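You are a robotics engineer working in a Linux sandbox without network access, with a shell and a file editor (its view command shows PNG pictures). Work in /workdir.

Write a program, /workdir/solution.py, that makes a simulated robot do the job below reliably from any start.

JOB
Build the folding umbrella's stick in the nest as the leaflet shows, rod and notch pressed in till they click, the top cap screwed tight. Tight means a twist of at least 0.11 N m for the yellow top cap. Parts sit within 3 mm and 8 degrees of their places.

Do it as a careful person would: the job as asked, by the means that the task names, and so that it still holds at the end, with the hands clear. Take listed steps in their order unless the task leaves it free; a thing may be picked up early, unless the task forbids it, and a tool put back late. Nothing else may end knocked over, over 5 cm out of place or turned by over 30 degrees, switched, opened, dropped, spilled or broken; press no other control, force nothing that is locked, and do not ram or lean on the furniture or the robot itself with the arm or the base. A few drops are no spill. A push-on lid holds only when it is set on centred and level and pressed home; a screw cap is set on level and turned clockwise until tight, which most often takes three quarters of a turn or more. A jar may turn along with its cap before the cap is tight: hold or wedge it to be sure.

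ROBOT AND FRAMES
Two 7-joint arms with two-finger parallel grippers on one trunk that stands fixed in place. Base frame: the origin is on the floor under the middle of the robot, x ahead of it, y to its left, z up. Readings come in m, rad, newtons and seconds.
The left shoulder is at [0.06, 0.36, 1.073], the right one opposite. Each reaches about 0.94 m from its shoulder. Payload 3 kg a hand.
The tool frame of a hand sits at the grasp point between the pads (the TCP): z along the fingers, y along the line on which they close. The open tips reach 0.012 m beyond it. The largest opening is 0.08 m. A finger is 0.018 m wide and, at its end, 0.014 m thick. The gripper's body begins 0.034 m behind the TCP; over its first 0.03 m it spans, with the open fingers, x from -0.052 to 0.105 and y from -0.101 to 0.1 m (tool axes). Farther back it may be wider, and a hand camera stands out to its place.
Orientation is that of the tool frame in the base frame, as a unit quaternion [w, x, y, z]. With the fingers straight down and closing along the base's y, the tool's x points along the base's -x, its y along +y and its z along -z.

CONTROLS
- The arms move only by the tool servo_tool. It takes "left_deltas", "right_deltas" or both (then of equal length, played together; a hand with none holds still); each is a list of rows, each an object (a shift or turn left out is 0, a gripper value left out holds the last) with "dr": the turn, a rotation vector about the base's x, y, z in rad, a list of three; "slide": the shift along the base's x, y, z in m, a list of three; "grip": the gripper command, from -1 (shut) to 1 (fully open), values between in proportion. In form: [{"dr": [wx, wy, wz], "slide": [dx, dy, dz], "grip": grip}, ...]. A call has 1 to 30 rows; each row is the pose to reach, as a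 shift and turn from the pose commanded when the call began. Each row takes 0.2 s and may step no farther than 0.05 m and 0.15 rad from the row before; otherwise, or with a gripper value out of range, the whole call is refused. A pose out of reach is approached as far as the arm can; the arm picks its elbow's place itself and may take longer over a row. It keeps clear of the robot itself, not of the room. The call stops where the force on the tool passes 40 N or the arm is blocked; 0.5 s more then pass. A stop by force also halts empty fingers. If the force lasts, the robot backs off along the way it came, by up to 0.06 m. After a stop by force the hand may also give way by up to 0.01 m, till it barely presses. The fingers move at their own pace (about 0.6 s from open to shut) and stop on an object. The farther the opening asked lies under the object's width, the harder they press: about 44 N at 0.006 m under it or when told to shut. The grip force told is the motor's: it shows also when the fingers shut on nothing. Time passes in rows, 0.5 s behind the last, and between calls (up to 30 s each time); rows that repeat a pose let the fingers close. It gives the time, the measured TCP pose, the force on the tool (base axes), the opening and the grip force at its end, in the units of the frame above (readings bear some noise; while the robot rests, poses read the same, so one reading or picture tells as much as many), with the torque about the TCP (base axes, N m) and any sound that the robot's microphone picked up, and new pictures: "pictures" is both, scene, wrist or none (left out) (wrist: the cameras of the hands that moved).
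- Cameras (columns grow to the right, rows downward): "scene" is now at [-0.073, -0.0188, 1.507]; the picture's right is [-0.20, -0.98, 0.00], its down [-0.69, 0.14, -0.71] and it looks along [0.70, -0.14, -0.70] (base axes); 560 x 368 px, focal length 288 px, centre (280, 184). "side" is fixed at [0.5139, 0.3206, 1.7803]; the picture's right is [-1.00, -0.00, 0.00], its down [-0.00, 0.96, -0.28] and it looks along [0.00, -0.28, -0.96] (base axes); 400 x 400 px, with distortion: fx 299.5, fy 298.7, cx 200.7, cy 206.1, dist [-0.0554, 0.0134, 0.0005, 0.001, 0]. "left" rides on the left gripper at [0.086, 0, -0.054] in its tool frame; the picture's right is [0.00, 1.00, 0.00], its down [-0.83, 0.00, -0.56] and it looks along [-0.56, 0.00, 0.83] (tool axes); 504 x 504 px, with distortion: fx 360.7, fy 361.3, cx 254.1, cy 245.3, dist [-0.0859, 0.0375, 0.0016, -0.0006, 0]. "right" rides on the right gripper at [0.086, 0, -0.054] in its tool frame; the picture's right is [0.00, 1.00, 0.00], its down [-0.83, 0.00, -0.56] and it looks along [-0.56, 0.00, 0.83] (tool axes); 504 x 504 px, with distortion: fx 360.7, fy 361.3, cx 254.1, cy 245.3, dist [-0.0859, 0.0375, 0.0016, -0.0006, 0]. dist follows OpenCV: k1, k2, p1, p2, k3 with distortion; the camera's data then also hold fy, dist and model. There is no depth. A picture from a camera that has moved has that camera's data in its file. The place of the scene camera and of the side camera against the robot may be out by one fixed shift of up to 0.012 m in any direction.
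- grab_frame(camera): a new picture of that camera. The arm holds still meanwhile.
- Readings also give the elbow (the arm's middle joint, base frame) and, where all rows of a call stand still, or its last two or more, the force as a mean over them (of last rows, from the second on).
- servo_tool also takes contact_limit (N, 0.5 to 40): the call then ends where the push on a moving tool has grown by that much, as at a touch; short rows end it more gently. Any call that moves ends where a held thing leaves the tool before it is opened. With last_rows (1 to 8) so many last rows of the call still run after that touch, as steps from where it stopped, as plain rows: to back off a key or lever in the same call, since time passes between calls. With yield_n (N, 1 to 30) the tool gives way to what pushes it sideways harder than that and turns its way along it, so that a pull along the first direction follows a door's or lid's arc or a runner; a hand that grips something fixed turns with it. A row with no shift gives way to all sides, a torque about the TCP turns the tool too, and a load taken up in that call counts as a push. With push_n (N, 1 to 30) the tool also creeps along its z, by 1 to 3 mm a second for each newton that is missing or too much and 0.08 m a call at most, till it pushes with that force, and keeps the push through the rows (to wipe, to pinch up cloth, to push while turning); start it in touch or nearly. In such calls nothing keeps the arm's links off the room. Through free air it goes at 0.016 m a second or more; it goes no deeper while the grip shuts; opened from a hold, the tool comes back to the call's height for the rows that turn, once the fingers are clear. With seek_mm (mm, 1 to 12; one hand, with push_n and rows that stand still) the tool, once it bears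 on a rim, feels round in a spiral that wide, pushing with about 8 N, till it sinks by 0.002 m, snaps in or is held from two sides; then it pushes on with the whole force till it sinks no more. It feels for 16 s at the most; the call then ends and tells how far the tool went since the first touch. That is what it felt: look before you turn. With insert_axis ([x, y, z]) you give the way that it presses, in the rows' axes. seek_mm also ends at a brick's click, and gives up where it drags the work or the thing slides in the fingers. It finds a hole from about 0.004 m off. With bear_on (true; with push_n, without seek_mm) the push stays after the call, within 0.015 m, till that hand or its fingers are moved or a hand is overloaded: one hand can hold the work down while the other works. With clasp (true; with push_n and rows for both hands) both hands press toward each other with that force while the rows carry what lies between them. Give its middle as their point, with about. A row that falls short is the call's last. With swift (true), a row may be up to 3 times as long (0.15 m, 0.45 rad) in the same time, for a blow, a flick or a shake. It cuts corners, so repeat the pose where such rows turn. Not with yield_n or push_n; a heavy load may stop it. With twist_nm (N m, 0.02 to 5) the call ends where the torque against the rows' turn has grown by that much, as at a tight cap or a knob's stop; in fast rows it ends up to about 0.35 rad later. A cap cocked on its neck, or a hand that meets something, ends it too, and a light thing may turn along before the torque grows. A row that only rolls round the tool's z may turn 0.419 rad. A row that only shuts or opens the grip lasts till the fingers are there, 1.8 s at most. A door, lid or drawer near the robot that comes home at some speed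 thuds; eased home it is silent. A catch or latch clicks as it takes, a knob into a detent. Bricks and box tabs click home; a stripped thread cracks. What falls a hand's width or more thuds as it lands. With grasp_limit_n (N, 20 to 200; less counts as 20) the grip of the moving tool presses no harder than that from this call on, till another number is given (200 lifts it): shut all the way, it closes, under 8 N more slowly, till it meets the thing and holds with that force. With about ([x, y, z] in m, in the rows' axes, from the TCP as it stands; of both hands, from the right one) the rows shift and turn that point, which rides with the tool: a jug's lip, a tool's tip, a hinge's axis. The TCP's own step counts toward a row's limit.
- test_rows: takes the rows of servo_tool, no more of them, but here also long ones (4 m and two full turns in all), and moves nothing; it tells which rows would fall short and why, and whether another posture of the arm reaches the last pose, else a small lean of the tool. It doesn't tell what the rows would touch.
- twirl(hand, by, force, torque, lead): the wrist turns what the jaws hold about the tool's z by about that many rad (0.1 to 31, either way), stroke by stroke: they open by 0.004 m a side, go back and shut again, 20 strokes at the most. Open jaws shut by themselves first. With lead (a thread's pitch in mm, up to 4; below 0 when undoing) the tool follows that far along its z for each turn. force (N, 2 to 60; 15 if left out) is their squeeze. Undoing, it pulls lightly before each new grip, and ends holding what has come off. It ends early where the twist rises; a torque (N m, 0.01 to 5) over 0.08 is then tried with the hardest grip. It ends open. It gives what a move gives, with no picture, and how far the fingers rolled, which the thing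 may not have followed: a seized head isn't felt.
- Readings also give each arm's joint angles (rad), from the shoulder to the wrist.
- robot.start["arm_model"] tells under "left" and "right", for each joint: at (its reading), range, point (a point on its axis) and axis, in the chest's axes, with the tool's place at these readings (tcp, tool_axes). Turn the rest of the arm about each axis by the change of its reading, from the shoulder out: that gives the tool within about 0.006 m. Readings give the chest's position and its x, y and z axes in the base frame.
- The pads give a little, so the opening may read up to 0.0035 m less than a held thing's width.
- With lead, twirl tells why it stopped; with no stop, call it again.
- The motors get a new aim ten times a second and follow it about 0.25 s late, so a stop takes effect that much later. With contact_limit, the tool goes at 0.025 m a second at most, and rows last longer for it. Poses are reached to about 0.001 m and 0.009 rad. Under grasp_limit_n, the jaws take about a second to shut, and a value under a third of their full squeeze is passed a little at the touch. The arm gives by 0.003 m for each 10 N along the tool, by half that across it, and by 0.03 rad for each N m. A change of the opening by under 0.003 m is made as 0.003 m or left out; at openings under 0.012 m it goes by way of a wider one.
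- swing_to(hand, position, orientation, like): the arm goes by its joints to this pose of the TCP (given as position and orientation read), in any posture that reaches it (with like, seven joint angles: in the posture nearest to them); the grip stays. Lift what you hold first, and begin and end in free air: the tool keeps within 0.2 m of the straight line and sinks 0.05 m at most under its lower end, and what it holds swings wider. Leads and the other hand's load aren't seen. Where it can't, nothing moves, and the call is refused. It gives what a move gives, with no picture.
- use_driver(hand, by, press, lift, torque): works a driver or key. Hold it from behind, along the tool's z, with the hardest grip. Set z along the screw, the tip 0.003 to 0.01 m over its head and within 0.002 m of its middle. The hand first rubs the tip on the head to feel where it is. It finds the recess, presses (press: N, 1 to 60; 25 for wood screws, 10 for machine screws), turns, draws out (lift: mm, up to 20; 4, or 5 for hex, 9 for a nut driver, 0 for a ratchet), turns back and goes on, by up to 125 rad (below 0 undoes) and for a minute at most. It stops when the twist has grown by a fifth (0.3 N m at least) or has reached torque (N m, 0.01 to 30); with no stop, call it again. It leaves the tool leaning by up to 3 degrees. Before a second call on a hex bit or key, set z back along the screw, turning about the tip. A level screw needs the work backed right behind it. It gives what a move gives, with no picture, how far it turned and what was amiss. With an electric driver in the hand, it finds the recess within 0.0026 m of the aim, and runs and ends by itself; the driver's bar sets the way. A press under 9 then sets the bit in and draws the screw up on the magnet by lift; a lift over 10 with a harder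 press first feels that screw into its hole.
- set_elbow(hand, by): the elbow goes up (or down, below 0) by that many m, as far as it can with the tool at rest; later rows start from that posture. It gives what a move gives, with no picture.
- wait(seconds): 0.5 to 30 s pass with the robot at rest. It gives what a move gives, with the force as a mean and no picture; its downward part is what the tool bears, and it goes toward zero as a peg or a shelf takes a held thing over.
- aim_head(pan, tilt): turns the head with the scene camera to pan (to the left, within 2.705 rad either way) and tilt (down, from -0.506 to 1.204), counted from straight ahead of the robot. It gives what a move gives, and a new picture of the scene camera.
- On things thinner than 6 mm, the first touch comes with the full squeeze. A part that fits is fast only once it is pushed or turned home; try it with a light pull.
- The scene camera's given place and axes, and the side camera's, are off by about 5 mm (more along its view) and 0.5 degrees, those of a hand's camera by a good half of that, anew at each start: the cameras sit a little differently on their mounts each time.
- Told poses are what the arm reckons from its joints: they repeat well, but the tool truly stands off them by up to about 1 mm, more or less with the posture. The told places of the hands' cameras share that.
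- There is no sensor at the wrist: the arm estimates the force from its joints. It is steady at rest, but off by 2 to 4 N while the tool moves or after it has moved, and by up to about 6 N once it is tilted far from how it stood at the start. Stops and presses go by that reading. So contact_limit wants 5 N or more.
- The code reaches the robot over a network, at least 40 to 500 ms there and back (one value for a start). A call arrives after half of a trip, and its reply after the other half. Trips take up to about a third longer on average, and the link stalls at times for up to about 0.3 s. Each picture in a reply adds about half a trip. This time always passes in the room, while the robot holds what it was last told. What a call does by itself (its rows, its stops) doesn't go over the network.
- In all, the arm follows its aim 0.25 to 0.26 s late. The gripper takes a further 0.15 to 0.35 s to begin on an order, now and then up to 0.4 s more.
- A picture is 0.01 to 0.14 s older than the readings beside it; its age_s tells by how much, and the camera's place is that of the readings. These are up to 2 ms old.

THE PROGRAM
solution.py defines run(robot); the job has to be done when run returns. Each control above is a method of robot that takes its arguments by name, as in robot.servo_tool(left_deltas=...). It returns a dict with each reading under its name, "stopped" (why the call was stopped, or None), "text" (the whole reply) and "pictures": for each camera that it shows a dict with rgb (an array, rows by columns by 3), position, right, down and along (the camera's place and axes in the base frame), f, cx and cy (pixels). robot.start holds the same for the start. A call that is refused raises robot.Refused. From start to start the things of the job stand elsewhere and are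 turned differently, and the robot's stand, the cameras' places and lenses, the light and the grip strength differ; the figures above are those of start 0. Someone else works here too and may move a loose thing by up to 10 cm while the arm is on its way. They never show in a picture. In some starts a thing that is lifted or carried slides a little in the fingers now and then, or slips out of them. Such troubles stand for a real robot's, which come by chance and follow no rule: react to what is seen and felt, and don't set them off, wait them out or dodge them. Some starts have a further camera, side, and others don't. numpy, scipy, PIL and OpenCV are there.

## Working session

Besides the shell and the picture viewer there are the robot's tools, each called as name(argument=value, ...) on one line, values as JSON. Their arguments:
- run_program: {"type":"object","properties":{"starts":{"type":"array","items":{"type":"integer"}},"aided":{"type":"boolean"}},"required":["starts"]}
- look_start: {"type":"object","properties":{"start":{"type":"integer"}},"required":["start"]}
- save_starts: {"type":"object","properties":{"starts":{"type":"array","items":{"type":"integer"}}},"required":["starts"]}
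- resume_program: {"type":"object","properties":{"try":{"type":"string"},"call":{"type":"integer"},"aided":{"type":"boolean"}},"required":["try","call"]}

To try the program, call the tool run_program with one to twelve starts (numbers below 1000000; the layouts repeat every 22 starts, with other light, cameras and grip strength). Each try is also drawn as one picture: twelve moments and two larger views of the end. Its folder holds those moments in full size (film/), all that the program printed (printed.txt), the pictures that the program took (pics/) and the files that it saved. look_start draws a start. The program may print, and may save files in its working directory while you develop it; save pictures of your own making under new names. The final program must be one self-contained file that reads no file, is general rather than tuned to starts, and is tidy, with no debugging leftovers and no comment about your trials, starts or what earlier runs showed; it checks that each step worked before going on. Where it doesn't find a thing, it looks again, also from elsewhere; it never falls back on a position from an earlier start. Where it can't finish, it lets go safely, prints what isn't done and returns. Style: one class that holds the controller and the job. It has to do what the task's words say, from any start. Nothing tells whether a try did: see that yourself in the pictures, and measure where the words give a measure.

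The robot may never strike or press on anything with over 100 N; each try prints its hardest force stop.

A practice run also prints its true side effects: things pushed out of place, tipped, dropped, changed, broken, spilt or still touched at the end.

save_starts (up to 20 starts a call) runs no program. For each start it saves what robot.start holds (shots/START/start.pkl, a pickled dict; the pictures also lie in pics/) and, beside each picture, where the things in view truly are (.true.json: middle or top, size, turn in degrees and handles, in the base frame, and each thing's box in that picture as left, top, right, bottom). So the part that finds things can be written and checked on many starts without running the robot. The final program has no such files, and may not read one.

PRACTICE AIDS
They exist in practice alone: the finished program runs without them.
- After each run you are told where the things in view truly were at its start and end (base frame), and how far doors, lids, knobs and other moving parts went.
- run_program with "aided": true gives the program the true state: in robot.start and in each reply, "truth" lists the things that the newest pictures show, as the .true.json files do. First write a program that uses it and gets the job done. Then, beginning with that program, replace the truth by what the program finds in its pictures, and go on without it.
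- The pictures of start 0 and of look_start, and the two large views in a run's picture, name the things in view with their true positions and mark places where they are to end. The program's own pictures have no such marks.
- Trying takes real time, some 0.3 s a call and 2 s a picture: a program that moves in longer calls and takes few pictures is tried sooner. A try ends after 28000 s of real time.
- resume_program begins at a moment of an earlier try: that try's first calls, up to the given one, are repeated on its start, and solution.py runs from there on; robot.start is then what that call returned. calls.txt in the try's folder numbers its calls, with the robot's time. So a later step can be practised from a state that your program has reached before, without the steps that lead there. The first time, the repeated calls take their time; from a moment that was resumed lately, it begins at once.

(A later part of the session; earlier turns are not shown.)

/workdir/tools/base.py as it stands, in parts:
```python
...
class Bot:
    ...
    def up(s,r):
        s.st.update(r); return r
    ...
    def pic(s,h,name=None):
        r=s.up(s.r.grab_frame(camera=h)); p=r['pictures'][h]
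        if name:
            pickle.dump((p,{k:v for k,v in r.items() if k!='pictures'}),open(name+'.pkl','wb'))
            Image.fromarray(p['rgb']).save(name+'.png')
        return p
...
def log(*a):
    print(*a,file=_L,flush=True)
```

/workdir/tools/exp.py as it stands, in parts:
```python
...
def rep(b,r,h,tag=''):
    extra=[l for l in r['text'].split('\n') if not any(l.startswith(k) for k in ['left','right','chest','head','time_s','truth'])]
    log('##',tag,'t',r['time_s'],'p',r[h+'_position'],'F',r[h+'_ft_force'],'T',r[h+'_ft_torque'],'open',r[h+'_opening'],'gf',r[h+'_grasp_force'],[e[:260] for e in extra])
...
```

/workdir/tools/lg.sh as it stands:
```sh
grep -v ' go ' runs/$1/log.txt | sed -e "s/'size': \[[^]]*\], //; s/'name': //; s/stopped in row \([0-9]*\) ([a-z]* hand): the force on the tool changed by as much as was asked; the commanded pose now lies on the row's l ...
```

```bash
cd /workdir; sh tools/lg.sh 011_start0 500; grep 'left go' runs/011_start0/log.txt | cut -c1-200; tail -1 runs/011_start0/calls.txt
```

```text
## grip t 115.4 p [0.6923, -0.2777, 0.7679] F [-0.5, -0.3, 0.9] T [-0.15, 0.07, 0.08] open 0.03 gf 44.4 []
## runner t 128.8 p [0.7188, 0.0316, 0.872] F [0.9, -0.3, 0.9] T [-0.27, 0.25, 0.15] open 0.03 gf 44.0 []
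## grip t 130.6 p [0.7188, 0.0316, 0.872] F [1.0, -0.2, 1.1] T [-0.29, 0.25, 0.16] open 0.05 gf 0.0 []
## grip t 139.7 p [0.7286, -0.3532, 0.7402] F [-1.4, -2.6, 0.9] T [-0.07, -0.15, 0.08] open 0.0295 gf 43.8 []
## notch t 149.5 p [0.7201, 0.0314, 0.9118] F [1.0, -1.4, 2.0] T [0.02, 0.16, 0.09] open 0.0295 gf 44.0 ["CONTACT row 11"]
## press t 150.7 p [0.7201, 0.0315, 0.9117] F [1.1, -1.3, 3.4] T [0.0, 0.16, 0.09] open 0.0295 gf 44.0 []
## press t 151.8 p [0.7201, 0.0316, 0.9116] F [0.8, -1.4, 5.2] T [0.02, 0.15, 0.09] open 0.0295 gf 44.1 []
## press t 153.0 p [0.7203, 0.0317, 0.9115] F [0.9, -1.4, 6.7] T [0.0, 0.18, 0.08] open 0.0295 gf 43.9 []
## press t 154.2 p [0.7198, 0.0317, 0.9115] F [1.4, -1.0, 8.0] T [-0.04, 0.1, 0.0] open 0.0295 gf 44.1 []
## press t 155.4 p [0.72, 0.0313, 0.9114] F [0.7, -0.7, 9.9] T [-0.08, 0.03, 0.07] open 0.0295 gf 43.7 []
## press t 156.6 p [0.7205, 0.0318, 0.9114] F [0.3, -1.4, 11.4] T [-0.01, 0.0, 0.02] open 0.0295 gf 43.8 []
## press t 157.8 p [0.72, 0.0317, 0.9113] F [0.6, -1.2, 13.8] T [0.0, 0.05, 0.04] open 0.0295 gf 43.9 []
## press t 159.0 p [0.7203, 0.0317, 0.9113] F [0.1, -1.3, 14.9] T [0.1, 0.09, 0.02] open 0.0295 gf 44.0 []
## press t 160.2 p [0.7198, 0.0317, 0.9112] F [0.1, -2.6, 16.7] T [0.26, 0.14, 0.06] open 0.0295 gf 43.5 ['heard: snap']
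## grip t 162.4 p [0.7194, 0.0314, 0.911] F [1.3, -0.7, 3.1] T [0.03, 0.24, 0.05] open 0.0505 gf 0.0 []
## grip t 170.9 p [0.6766, -0.2086, 0.7539] F [1.4, -3.4, 0.7] T [0.14, 0.1, -0.08] open 0.0367 gf 43.7 []
## rosette t 183.2 p [0.7331, 0.0784, 0.912] F [0.2, -0.8, 1.0] T [-0.16, 0.17, 0.18] open 0.0 gf 34.2 []
## grip t 184.6 p [0.7332, 0.0784, 0.9121] F [0.2, -0.8, 1.2] T [-0.16, 0.16, 0.17] open 0.055 gf 0.0 []
## grip t 193.0 p [0.5631, -0.1592, 0.7344] F [1.0, -0.5, 0.0] T [-0.18, 0.34, 0.03] open 0.024 gf 43.8 []
## cap t 201.8 p [0.7199, 0.0302, 0.9312] F [2.0, -1.2, 0.9] T [-0.05, 0.25, 0.02] open 0.024 gf 43.7 ["CONTACT row 10"]
     handle z0.738 yaw 70.0 t0 | tube z0.784 yaw -93.0 t0 | tube z0.791 yaw -93.0 t0 | rosette z0.732 yaw 143.0 t180 | notch z0.891 yaw -59.0 t0 | cap z0.917 yaw 45.0 t0
## grip t 207.8 p [0.717, 0.03, 0.8652] F [2.1, -3.8, -4.7] T [0.09, -0.29, 0.29] open 0.012 gf 43.9 []
     handle z0.738 yaw 70.0 t0 | tube z0.784 yaw -93.0 t0 | tube z0.791 yaw -93.0 t0 | rosette z0.732 yaw 143.0 t180 | notch z0.891 yaw -59.0 t0 | cap z0.917 yaw 45.0 t0
## twirl t 215.3 p [0.7194, 0.03, 0.9308] F [0.7, -2.8, 0.0] T [0.16, 0.32, -0.02] open 0.0382 gf 0.0 ['fingers rolled: 1.501', 'strokes: 2']
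[0.244, 0.916, 0.476, 1.115, -0.401, 1.194, 0.632] [0.15, -0.44, 0.42] [2.0, -4.4, -5.8]
     handle z0.738 yaw 70.0 t0 | tube z0.784 yaw -93.0 t0 | tube z0.791 yaw -93.0 t0 | rosette z0.732 yaw 143.0 t180 | notch z0.891 yaw -59.0 t0 | cap z0.917 yaw -41.0 t0
## twirl t 230.7 p [0.7196, 0.0301, 0.9307] F [2.1, -0.5, 0.5] T [-0.09, 0.37, 0.18] open 0.0385 gf 0.1 ['fingers rolled: 1.501', 'strokes: 2']
[0.314, 0.89, 0.356, 1.122, -0.297, 1.173, 1.047] [0.18, -0.31, 0.42] [-0.8, -5.0, -3.1]
     handle z0.738 yaw 70.0 t0 | tube z0.784 yaw -93.0 t0 | tube z0.791 yaw -93.0 t0 | rosette z0.732 yaw 143.0 t180 | notch z0.891 yaw -59.0 t0 | cap z0.916 yaw -127.0 t0
## twirl t 246.1 p [0.7201, 0.0301, 0.9304] F [1.4, -1.6, -0.4] T [-0.11, 0.26, 0.02] open 0.0382 gf 0.1 ['fingers rolled: 1.501', 'strokes: 2']
[0.384, 0.878, 0.241, 1.119, -0.195, 1.166, 1.456] [0.14, -0.28, 0.42] [1.1, -4.2, -3.6]
     handle z0.738 yaw 70.0 t0 | tube z0.784 yaw -95.0 t0 | tube z0.791 yaw -93.0 t0 | rosette z0.732 yaw 143.0 t180 | notch z0.891 yaw -59.0 t0 | cap z0.916 yaw 147.0 t0
## twirl t 269.0 p [0.7196, 0.0303, 0.9305] F [-0.8, -0.9, 1.6] T [-0.01, 0.09, -0.02] open 0.0385 gf 0.0 ['fingers rolled: 1.501', 'strokes: 2']
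[0.358, 0.881, 0.281, 1.121, -0.227, 1.169, 0.874] [0.24, -0.46, 0.52] [-1.0, -5.2, -5.6]
     handle z0.738 yaw 70.0 t0 | tube z0.784 yaw -95.0 t0 | tube z0.791 yaw -93.0 t0 | rosette z0.732 yaw 143.0 t180 | notch z0.891 yaw -59.0 t0 | cap z0.916 yaw 61.0 t0
## twirl t 284.1 p [0.7207, 0.0295, 0.9305] F [-1.1, -0.4, 1.4] T [-0.12, 0.02, -0.03] open 0.0382 gf 0.0 ['fingers rolled: 1.501', 'strokes: 2']
[0.421, 0.873, 0.178, 1.114, -0.14, 1.166, 1.283] [0.11, -0.19, 0.25] [-0.1, -4.2, -3.8]
     handle z0.738 yaw 70.0 t0 | tube z0.784 yaw -95.0 t0 | tube z0.791 yaw -93.0 t0 | rosette z0.732 yaw 143.0 t180 | notch z0.891 yaw -59.0 t0 | cap z0.916 yaw -25.0 t0
## twirl t 298.9 p [0.7211, 0.0289, 0.9303] F [0.9, -0.3, -0.3] T [-0.27, 0.13, -0.09] open 0.0382 gf 0.1 ['fingers rolled: 1.501', 'strokes: 2']
[0.48, 0.862, 0.079, 1.126, -0.054, 1.15, 1.702] [0.18, -0.32, 0.24] [-0.2, -4.3, -4.9]
     handle z0.738 yaw 70.0 t0 | tube z0.784 yaw -95.0 t0 | tube z0.791 yaw -93.0 t0 | rosette z0.732 yaw 143.0 t180 | notch z0.891 yaw -59.0 t0 | cap z0.916 yaw -111.0 t0
## twirl t 321.0 p [0.7203, 0.03, 0.93] F [0.2, -2.8, 0.5] T [0.12, 0.14, 0.02] open 0.0382 gf 0.2 ['fingers rolled: 1.501', 'strokes: 2']
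[0.442, 0.866, 0.143, 1.127, -0.105, 1.15, 1.127] [0.15, -0.16, 0.35] [-0.8, -5.5, -3.0]
     handle z0.738 yaw 70.0 t0 | tube z0.784 yaw -93.0 t0 | tube z0.791 yaw -93.0 t0 | rosette z0.732 yaw 143.0 t180 | notch z0.891 yaw -59.0 t0 | cap z0.915 yaw 163.0 t0
## twirl t 336.2 p [0.7201, 0.03, 0.93] F [0.3, -2.9, -0.9] T [-0.12, 0.15, -0.03] open 0.0382 gf 0.2 ['fingers rolled: 1.501', 'strokes: 2']
[0.497, 0.855, 0.051, 1.138, -0.024, 1.138, 1.546] [0.03, -0.14, 0.28] [0.5, -3.8, -3.2]
     handle z0.738 yaw 70.0 t0 | tube z0.784 yaw -92.0 t0 | tube z0.791 yaw -93.0 t0 | rosette z0.732 yaw 143.0 t180 | notch z0.891 yaw -59.0 t0 | cap z0.915 yaw 78.0 t0
## twirl t 358.2 p [0.7202, 0.0297, 0.9297] F [-1.0, -2.9, 0.0] T [0.0, -0.04, 0.1] open 0.0382 gf 0.0 ['fingers rolled: 1.501', 'strokes: 2']
[0.45, 0.855, 0.124, 1.147, -0.082, 1.131, 0.977] [0.15, -0.26, 0.28] [1.7, -3.5, -4.5]
     handle z0.738 yaw 70.0 t0 | tube z0.784 yaw -92.0 t0 | tube z0.791 yaw -93.0 t0 | rosette z0.732 yaw 143.0 t180 | notch z0.891 yaw -59.0 t0 | cap z0.915 yaw -8.0 t0
## twirl t 373.8 p [0.7202, 0.0299, 0.9294] F [0.1, -3.0, -1.1] T [0.14, 0.0, -0.02] open 0.0385 gf 0.0 ['fingers rolled: 1.501', 'strokes: 2']
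[0.504, 0.85, 0.037, 1.152, -0.007, 1.124, 1.396] [0.09, -0.25, 0.27] [0.6, -3.1, -3.5]
     handle z0.738 yaw 70.0 t0 | tube z0.784 yaw -95.0 t0 | tube z0.791 yaw -93.0 t0 | rosette z0.732 yaw 143.0 t180 | notch z0.891 yaw -59.0 t0 | cap z0.915 yaw -94.0 t0
left go [0.5579 0.0429 0.9261] err [0.7 0.9 0.1] 0.27 F [0.5, -1.9, -3.1] open 0.08 q [1.758, 0.681, -1.194, 2.45, -0.298, -0.272, 1.119] None
left go [0.5751 0.03   0.9038] err [-0.3  0.1  0.2] 0.39 F [0.8, -3.2, -4.5] open 0.04 q [1.962, 1.468, -1.211, 2.386, 0.272, -0.421, 1.374] None
left go [0.7171 0.03   0.8658] err [-0.1 -0.2 -0.1] 0.46 F [1.7, -4.2, -4.7] open 0.04 q [1.529, 1.59, -1.208, 1.909, 0.257, -0.396, 1.328] None
171 373.9 s grab_frame
```

```bash
cd /workdir; grep -n -B8 -A1 '## rosette' runs/011_start0/log.txt | cut -c1-260; cat tools/base.py tools/exp.py > solution.py; cat >> solution.py <<'E'
def short(b):
    log('    ',' | '.join('%s z%s yaw %s t%s'%(t['name'].split()[-1],t['foot_top_z'][0],t['yaw'],t['tilt']) for t in b.st['truth'] if t['name'] in ['white rosette','grey notch','yellow top cap','black tube']))
def run(robot):
    b=Bot(robot); h='right'; n=0
    short(b)
    for k in range(12):
        r=b.up(robot.twirl(hand=h,by=4,force=15,torque=0.14,lead=0.8)); rep(b,r,h,'twirl'); log(r['right_joint angles'],r['left_ft_torque'],r['left_ft_force'])
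        b.pic('right',f't{k}'); short(b)
        if r['stopped'] or r['fingers rolled']<3.9: n+=1
        if n>=3: break
E
```

```text
42-## grip t 170.9 p [0.6766, -0.2086, 0.7539] F [1.4, -3.4, 0.7] T [0.14, 0.1, -0.08] open 0.0367 gf 43.7 []
43-right go [ 0.677  -0.209   0.7835] err [-0.1 -1.  -0.9] 0.26 F [-1.0, -1.6, -1.9] open 0.0367 q [-0.716, 1.239, 1.138, 1.763, -1.295, 1.107, -0.665] None
44-right go [ 0.677 -0.209  0.96 ] err [0.  0.7 0.8] 0.23 F [0.3, -1.9, 0.0] open 0.0267 q [-0.826, 1.028, 1.398, 1.775, -1.058, 1.318, -0.737] stopped in row 4 (right hand): the held thing left the tool; the commanded pose is now the measured one
45-right go [0.72 0.03 0.96] err [-0.1 -0.5  0.3] 0.16 F [0.4, -2.5, 2.1] open 0.0 q [-0.04, 1.194, 1.211, 1.028, -1.063, 1.484, -0.675] None
46-right go [0.72  0.03  0.938] err [-0.4  0.7 -0.3] 0.16 F [0.9, -2.5, -0.6] open 0.0 q [-0.042, 1.215, 1.19, 1.047, -1.068, 1.445, -0.668] None
47-right go [0.7668 0.1867 0.9377] err [-3.40e+01 -1.08e+02  1.00e-01] 0.36 F [0.5, -1.5, 0.2] open 0.0 q [0.333, 1.353, 1.096, 0.461, -1.054, 1.564, -0.833] None
48-right go [0.78   0.2347 0.9378] err [ -47.3 -155.4   -0.8] 0.36 F [0.1, -3.0, 0.5] open 0.0 q [0.325, 1.34, 1.073, 0.487, -1.03, 1.552, -0.826] None
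49-right go [0.7327 0.0793 0.912 ] err [ 0.4 -0.9  0. ] 0.16 F [0.2, -0.8, 1.0] open 0.0 q [0.298, 1.339, 1.007, 0.555, -0.97, 1.494, -0.806] None
50:## rosette t 183.2 p [0.7331, 0.0784, 0.912] F [0.2, -0.8, 1.0] T [-0.16, 0.17, 0.18] open 0.0 gf 34.2 []
51-## grip t 184.6 p [0.7332, 0.0784, 0.9121] F [0.2, -0.8, 1.2] T [-0.16, 0.16, 0.17] open 0.055 gf 0.0 []
```

resume_program(try="011_start0", call=171, aided=true)

```text
start 0: the program ran to its end; ended at 478 s after 10 calls; force stops 0; side effects: stick outer is still touched; picture: runs/012_start0/film.png
truly, at the start (base frame, m): yellow handle middle [0.574, -0.312, 0.743], turned 70.0 degrees; silver tube middle [0.76, -0.156, 0.784], turned -95.0 degrees; black tube middle [0.754, -0.215, 0.787], turned -95.0 degrees; blue runner middle [0.692, -0.278, 0.75], turned -107.0 degrees; white rosette middle [0.677, -0.209, 0.744], turned -95.0 degrees; thin inner rod middle [0.765, -0.096, 0.792], turned -95.0 degrees; grey notch middle [0.729, -0.353, 0.735], turned -63.0 degrees; yellow top cap middle [0.563, -0.159, 0.728], turned 45.0 degrees; handle nest middle [0.72, 0.03, 0.736], turned -90.0 degrees; stick leaflet middle [0.689, 0.355, 0.853], turned -84.0 degrees; stick parts board middle [0.717, -0.182, 0.737], turned -95.0 degrees; stretcher middle [0.828, 0.189, 0.721], turned to 0.0 degrees (shut 0.0, open 165.0)
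truly, at the end (base frame, m): yellow handle middle [0.72, 0.03, 0.761], turned 70.0 degrees; silver tube middle [0.72, 0.031, 0.836], turned -93.0 degrees; black tube middle [0.719, 0.031, 0.846], turned -93.0 degrees; blue runner middle [0.72, 0.031, 0.816], turned -93.0 degrees; grey notch middle [0.719, 0.03, 0.906], turned -77.0 degrees; yellow top cap middle [0.719, 0.03, 0.922], turned 28.0 degrees; handle nest middle [0.72, 0.03, 0.736], turned -90.0 degrees; spare end of the long tie wire middle [0.825, 0.021, 0.72], turned to 0.0 degrees (shut -130.0, open 130.0); spare end of the long tie wire middle [0.825, 0.004, 0.72], turned to 0.0 degrees (shut -130.0, open 130.0); spare end of the long tie wire middle [0.826, -0.014, 0.72], turned 91.0 degrees; spare end of the long tie wire middle [0.845, 0.021, 0.72], turned to 0.0 degrees (shut -130.0, open 130.0); spare end of the long tie wire middle [0.845, 0.004, 0.72], turned to 0.0 degrees (shut -130.0, open 130.0); spare end of the long tie wire middle [0.846, -0.014, 0.72], turned 91.0 degrees; long tie wire middle [0.826, -0.067, 0.72], turned -89.0 degrees; spare end of the long tie wire middle [0.865, 0.021, 0.72], turned to 0.0 degrees (shut -130.0, open 130.0); spare end of the long tie wire middle [0.865, 0.004, 0.72], turned to 0.0 degrees (shut -130.0, open 130.0)
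truly, parts that move: stretcher turns from 0 (shut) to 165 (open) degrees: 0 at the start, 0 to 0 on the way, 0 at the end; spare end of the long tie wire turns from -130 (shut) to 130 (open) degrees: 0 at the start, 0 to 0 on the way, 0 at the end; spare end of the long tie wire turns from -130 (shut) to 130 (open) degrees: 0 at the start, 0 to 0 on the way, 0 at the end; spare end of the long tie wire turns from -130 (shut) to 130 (open) degrees: 0 at the start, 0 to 0 on the way, 0 at the end; spare end of the long tie wire turns from -130 (shut) to 130 (open) degrees: 0 at the start, 0 to 0 on the way, 0 at the end; long tie wire turns from -130 (shut) to 130 (open) degrees: 0 at the start, 0 to 0 on the way, 0 at the end; handle of the blue end nippers turns from 0 (shut) to 15 (open) degrees: 15 at the start, 15 to 15 on the way, 15 at the end; long tie wire turns from -130 (shut) to 130 (open) degrees: -0 at the start, -0 to -0 on the way, -0 at the end
```

```bash
cd /workdir; sh tools/lg.sh 012_start0 600
```

```text
     tube z0.791 yaw -93.0 t0 | rosette z0.738 yaw -95.0 t0 | notch z0.891 yaw -59.0 t0 | cap z0.914 yaw -94.0 t0
## twirl t 404.7 p [0.721, 0.0307, 0.9291] F [2.5, -2.4, 1.1] T [0.01, 0.18, -0.15] open 0.0382 gf 0.1 ['fingers rolled: 3.997', 'strokes: 3']
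[0.314, 0.901, 0.353, 1.108, -0.274, 1.176, -0.763] [0.09, -0.19, 0.28] [-1.4, -3.2, -2.1]
     tube z0.791 yaw -93.0 t0 | rosette z0.738 yaw -95.0 t0 | notch z0.891 yaw -59.0 t0 | cap z0.914 yaw 37.0 t0
## twirl t 424.3 p [0.7198, 0.0302, 0.9288] F [1.0, -1.5, 0.6] T [0.14, 0.3, -0.03] open 0.0385 gf 0.1 ['fingers rolled: 3.997', 'strokes: 3']
[0.405, 0.873, 0.199, 1.122, -0.138, 1.157, 0.019] [0.09, -0.13, 0.31] [1.2, -4.1, -3.3]
     tube z0.791 yaw -93.0 t1 | rosette z0.738 yaw -95.0 t0 | notch z0.891 yaw -59.0 t1 | cap z0.913 yaw 167.0 t1
## twirl t 450.4 p [0.7208, 0.0305, 0.9281] F [2.9, -1.3, 0.6] T [-0.01, 0.08, 0.1] open 0.0382 gf 0.1 ['fingers rolled: 1.99', 'strokes: 4', 'stopped: the twist at the wrist rose to the torque asked for']
[0.319, 0.901, 0.34, 1.107, -0.25, 1.178, -0.883] [0.09, -0.44, 0.04] [-0.6, -1.7, -4.5]
     tube z0.791 yaw -93.0 t0 | rosette z0.738 yaw -95.0 t0 | notch z0.891 yaw -65.0 t0 | cap z0.913 yaw 43.0 t0
## twirl t 463.9 p [0.7209, 0.0308, 0.9276] F [1.5, 0.1, -1.1] T [-0.1, 0.1, 0.03] open 0.038 gf 0.0 ['fingers rolled: 0.035', 'strokes: 2', 'stopped: the twist at the wrist rose to the torque asked for']
[0.332, 0.895, 0.318, 1.112, -0.23, 1.166, -0.761] [0.06, -0.41, 0.41] [-2.1, -4.5, -4.1]
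     tube z0.791 yaw -93.0 t0 | rosette z0.738 yaw -95.0 t0 | notch z0.891 yaw -71.0 t0 | cap z0.913 yaw 34.0 t0
## twirl t 477.4 p [0.7208, 0.0314, 0.9268] F [2.6, -1.2, -0.2] T [-0.02, 0.13, -0.19] open 0.038 gf 0.1 ['fingers rolled: 0.035', 'strokes: 2', 'stopped: the twist at the wrist rose to the torque asked for']
[0.344, 0.887, 0.297, 1.126, -0.213, 1.15, -0.642] [0.14, -0.38, 0.46] [-1.1, -4.4, -3.5]
     tube z0.791 yaw -93.0 t0 | rosette z0.738 yaw -95.0 t0 | notch z0.891 yaw -77.0 t0 | cap z0.913 yaw 28.0 t0
```

```bash
cd /workdir && ls && cat tools/base.py && cat tools/exp.py && cat tools/mont.py tools/lg.sh && ls runs
```

```text
pics
runs
shots
solution.py
start0
tools
v
import numpy as np, cv2, json, pickle
from scipy.spatial.transform import Rotation as Rot
from PIL import Image
CAM_P=np.array([0.086,0,-0.054])
CAM_R=np.array([[0,1,0],[-0.8263,0,-0.5632],[-0.5632,0,0.8263]]).T
def unit(v):
    v=np.asarray(v,float); return v/np.linalg.norm(v)
def frame(z,y):
    z=unit(z); y=np.asarray(y,float); y=unit(y-z*(y@z)); return np.column_stack([np.cross(y,z),y,z])
def down(yaw): return Rot.from_euler('z',yaw).as_matrix()@frame([0,0,-1],[0,1,0])
class Bot:
    def __init__(s,robot):
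        s.r=robot; s.st=dict(robot.start); s.n=0
    def up(s,r):
        s.st.update(r); return r
    def pose(s,h):
        q=s.st[h+'_orientation']
        return np.array(s.st[h+'_position']),Rot.from_quat([q[1],q[2],q[3],q[0]]).as_matrix()
    def go(s,h,p,R=None,grip=None,v=0.045,w=0.14,hold=0,**kw):
        p0,R0=s.pose(h)
        if R is None: R=R0
        d=np.asarray(p)-p0; rv=Rot.from_matrix(R@R0.T).as_rotvec()
        n=int(max(1,np.ceil(np.linalg.norm(d)/v),np.ceil(np.linalg.norm(rv)/w)))
        if n>28:
            s.go(h,p0+d/2,Rot.from_rotvec(rv/2).as_matrix()@R0,grip,v,w,**kw)
            return s.go(h,p,R,grip,v,w,hold,**kw)
        rows=[{'slide':(d*(i+1)/n).tolist(),'dr':(rv*(i+1)/n).tolist()} for i in range(n)]
        rows+= [dict(rows[-1]) for _ in range(hold)]
        if grip is not None:
            for r in rows: r['grip']=grip
        r=s.up(s.r.servo_tool(**{h+'_deltas':rows},**kw))
        p1,R1=s.pose(h)
        log(h,'go',np.round(p,4),'err',np.round((p1-p)*1000,1),np.round(np.degrees(Rot.from_matrix(R1@R.T).magnitude()),2),'F',r[h+'_ft_force'],'open',r[h+'_opening'],'q',r[h+'_joint angles'],r['stopped'])
        return r
    def campose(s,eye,target,right):
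        a=unit(np.asarray(target)-eye); r=np.asarray(right,float); r=unit(r-a*(r@a))
        C=np.column_stack([r,np.cross(a,r),a]); R=C@CAM_R.T
        R=Rot.from_matrix(R).as_matrix()
        return np.asarray(eye)-R@CAM_P,R
    def pic(s,h,name=None):
        r=s.up(s.r.grab_frame(camera=h)); p=r['pictures'][h]
        if name:
            pickle.dump((p,{k:v for k,v in r.items() if k!='pictures'}),open(name+'.pkl','wb'))
            Image.fromarray(p['rgb']).save(name+'.png')
        return p
_L=open('log.txt','w')
def log(*a):
    print(*a,file=_L,flush=True)
def G(w): return float(np.clip(w/0.04-1,-1,1))
def tr(b,name):
    for t in b.st['truth']:
        if t['name']==name: return t
def rep(b,r,h,tag=''):
    extra=[l for l in r['text'].split('\n') if not any(l.startswith(k) for k in ['left','right','chest','head','time_s','truth'])]
    log('##',tag,'t',r['time_s'],'p',r[h+'_position'],'F',r[h+'_ft_force'],'T',r[h+'_ft_torque'],'open',r[h+'_opening'],'gf',r[h+'_grasp_force'],[e[:260] for e in extra])
def grip(b,h,w,n=2,**kw):
    r=b.up(b.r.servo_tool(**{h+'_deltas':[{'grip':G(w)}]*n},**kw)); rep(b,r,h,'grip'); return r
def look(b,name,things=()):
    b.pic('left',name)
    for n in things: log('   truth',tr(b,n))
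def pick(b,h,p,R,w,hz,**kw):
    p=np.array(p,float); p0,_=b.pose(h)
    b.go(h,[p0[0],p0[1],max(hz,p0[2])]); b.go(h,[p[0],p[1],hz],R,grip=G(w))
    b.go(h,p+[0,0,0.02],R); b.go(h,p,R,v=0.01,hold=2)
    grip(b,h,0,**kw)
    b.go(h,p+[0,0,0.03],R,v=0.01); b.go(h,[p[0],p[1],hz],R)
def lower(b,h,p,R,dz,tag,lim=8):
    p=np.array(p,float)
    r=b.go(h,p-[0,0,dz],R,v=max(0.002,dz/25),contact_limit=lim); rep(b,r,h,tag); return r
def observe(b,z,d=0.2):
    p,R=b.campose(np.array([0.72-d,0.05,z+0.04]),[0.72,0.03,z],[0,1,0]); b.go('left',p,R,hold=1)
import pickle,json,sys,numpy as np,cv2,glob
from PIL import Image
def mont(ims,cols,out):
    h=max(i.shape[0] for i in ims);w=max(i.shape[1] for i in ims)
    rows=(len(ims)+cols-1)//cols
    M=np.zeros((rows*h,cols*w,3),np.uint8)
    for k,i in enumerate(ims):
        M[(k//cols)*h:(k//cols)*h+i.shape[0],(k%cols)*w:(k%cols)*w+i.shape[1]]=i
    Image.fromarray(M).save(out)
if __name__=='__main__':
    cam=sys.argv[1]; ids=[int(a) for a in sys.argv[3:]]
    ims=[]
    for i in ids:
        s=pickle.load(open(f'shots/{i}/start.pkl','rb'))
        im=s['pictures'][cam]['rgb'].copy()
        cv2.putText(im,str(i),(5,20),0,0.7,(255,0,0),2)
        ims.append(im)
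    mont(ims,3,sys.argv[2])
grep -v ' go ' runs/$1/log.txt | sed -e "s/'size': \[[^]]*\], //; s/'name': //; s/stopped in row \([0-9]*\) ([a-z]* hand): the force on the tool changed by as much as was asked; the commanded pose now lies on the row's line, as far along as the tool got/CONTACT row \1/" | cut -c1-${2:-400}
003_start0
004_start0
004_start3
004_start6
005_start0
006_start0
007_start0
008_start0
009_start0
010_start0
011_start0
012_start0
```

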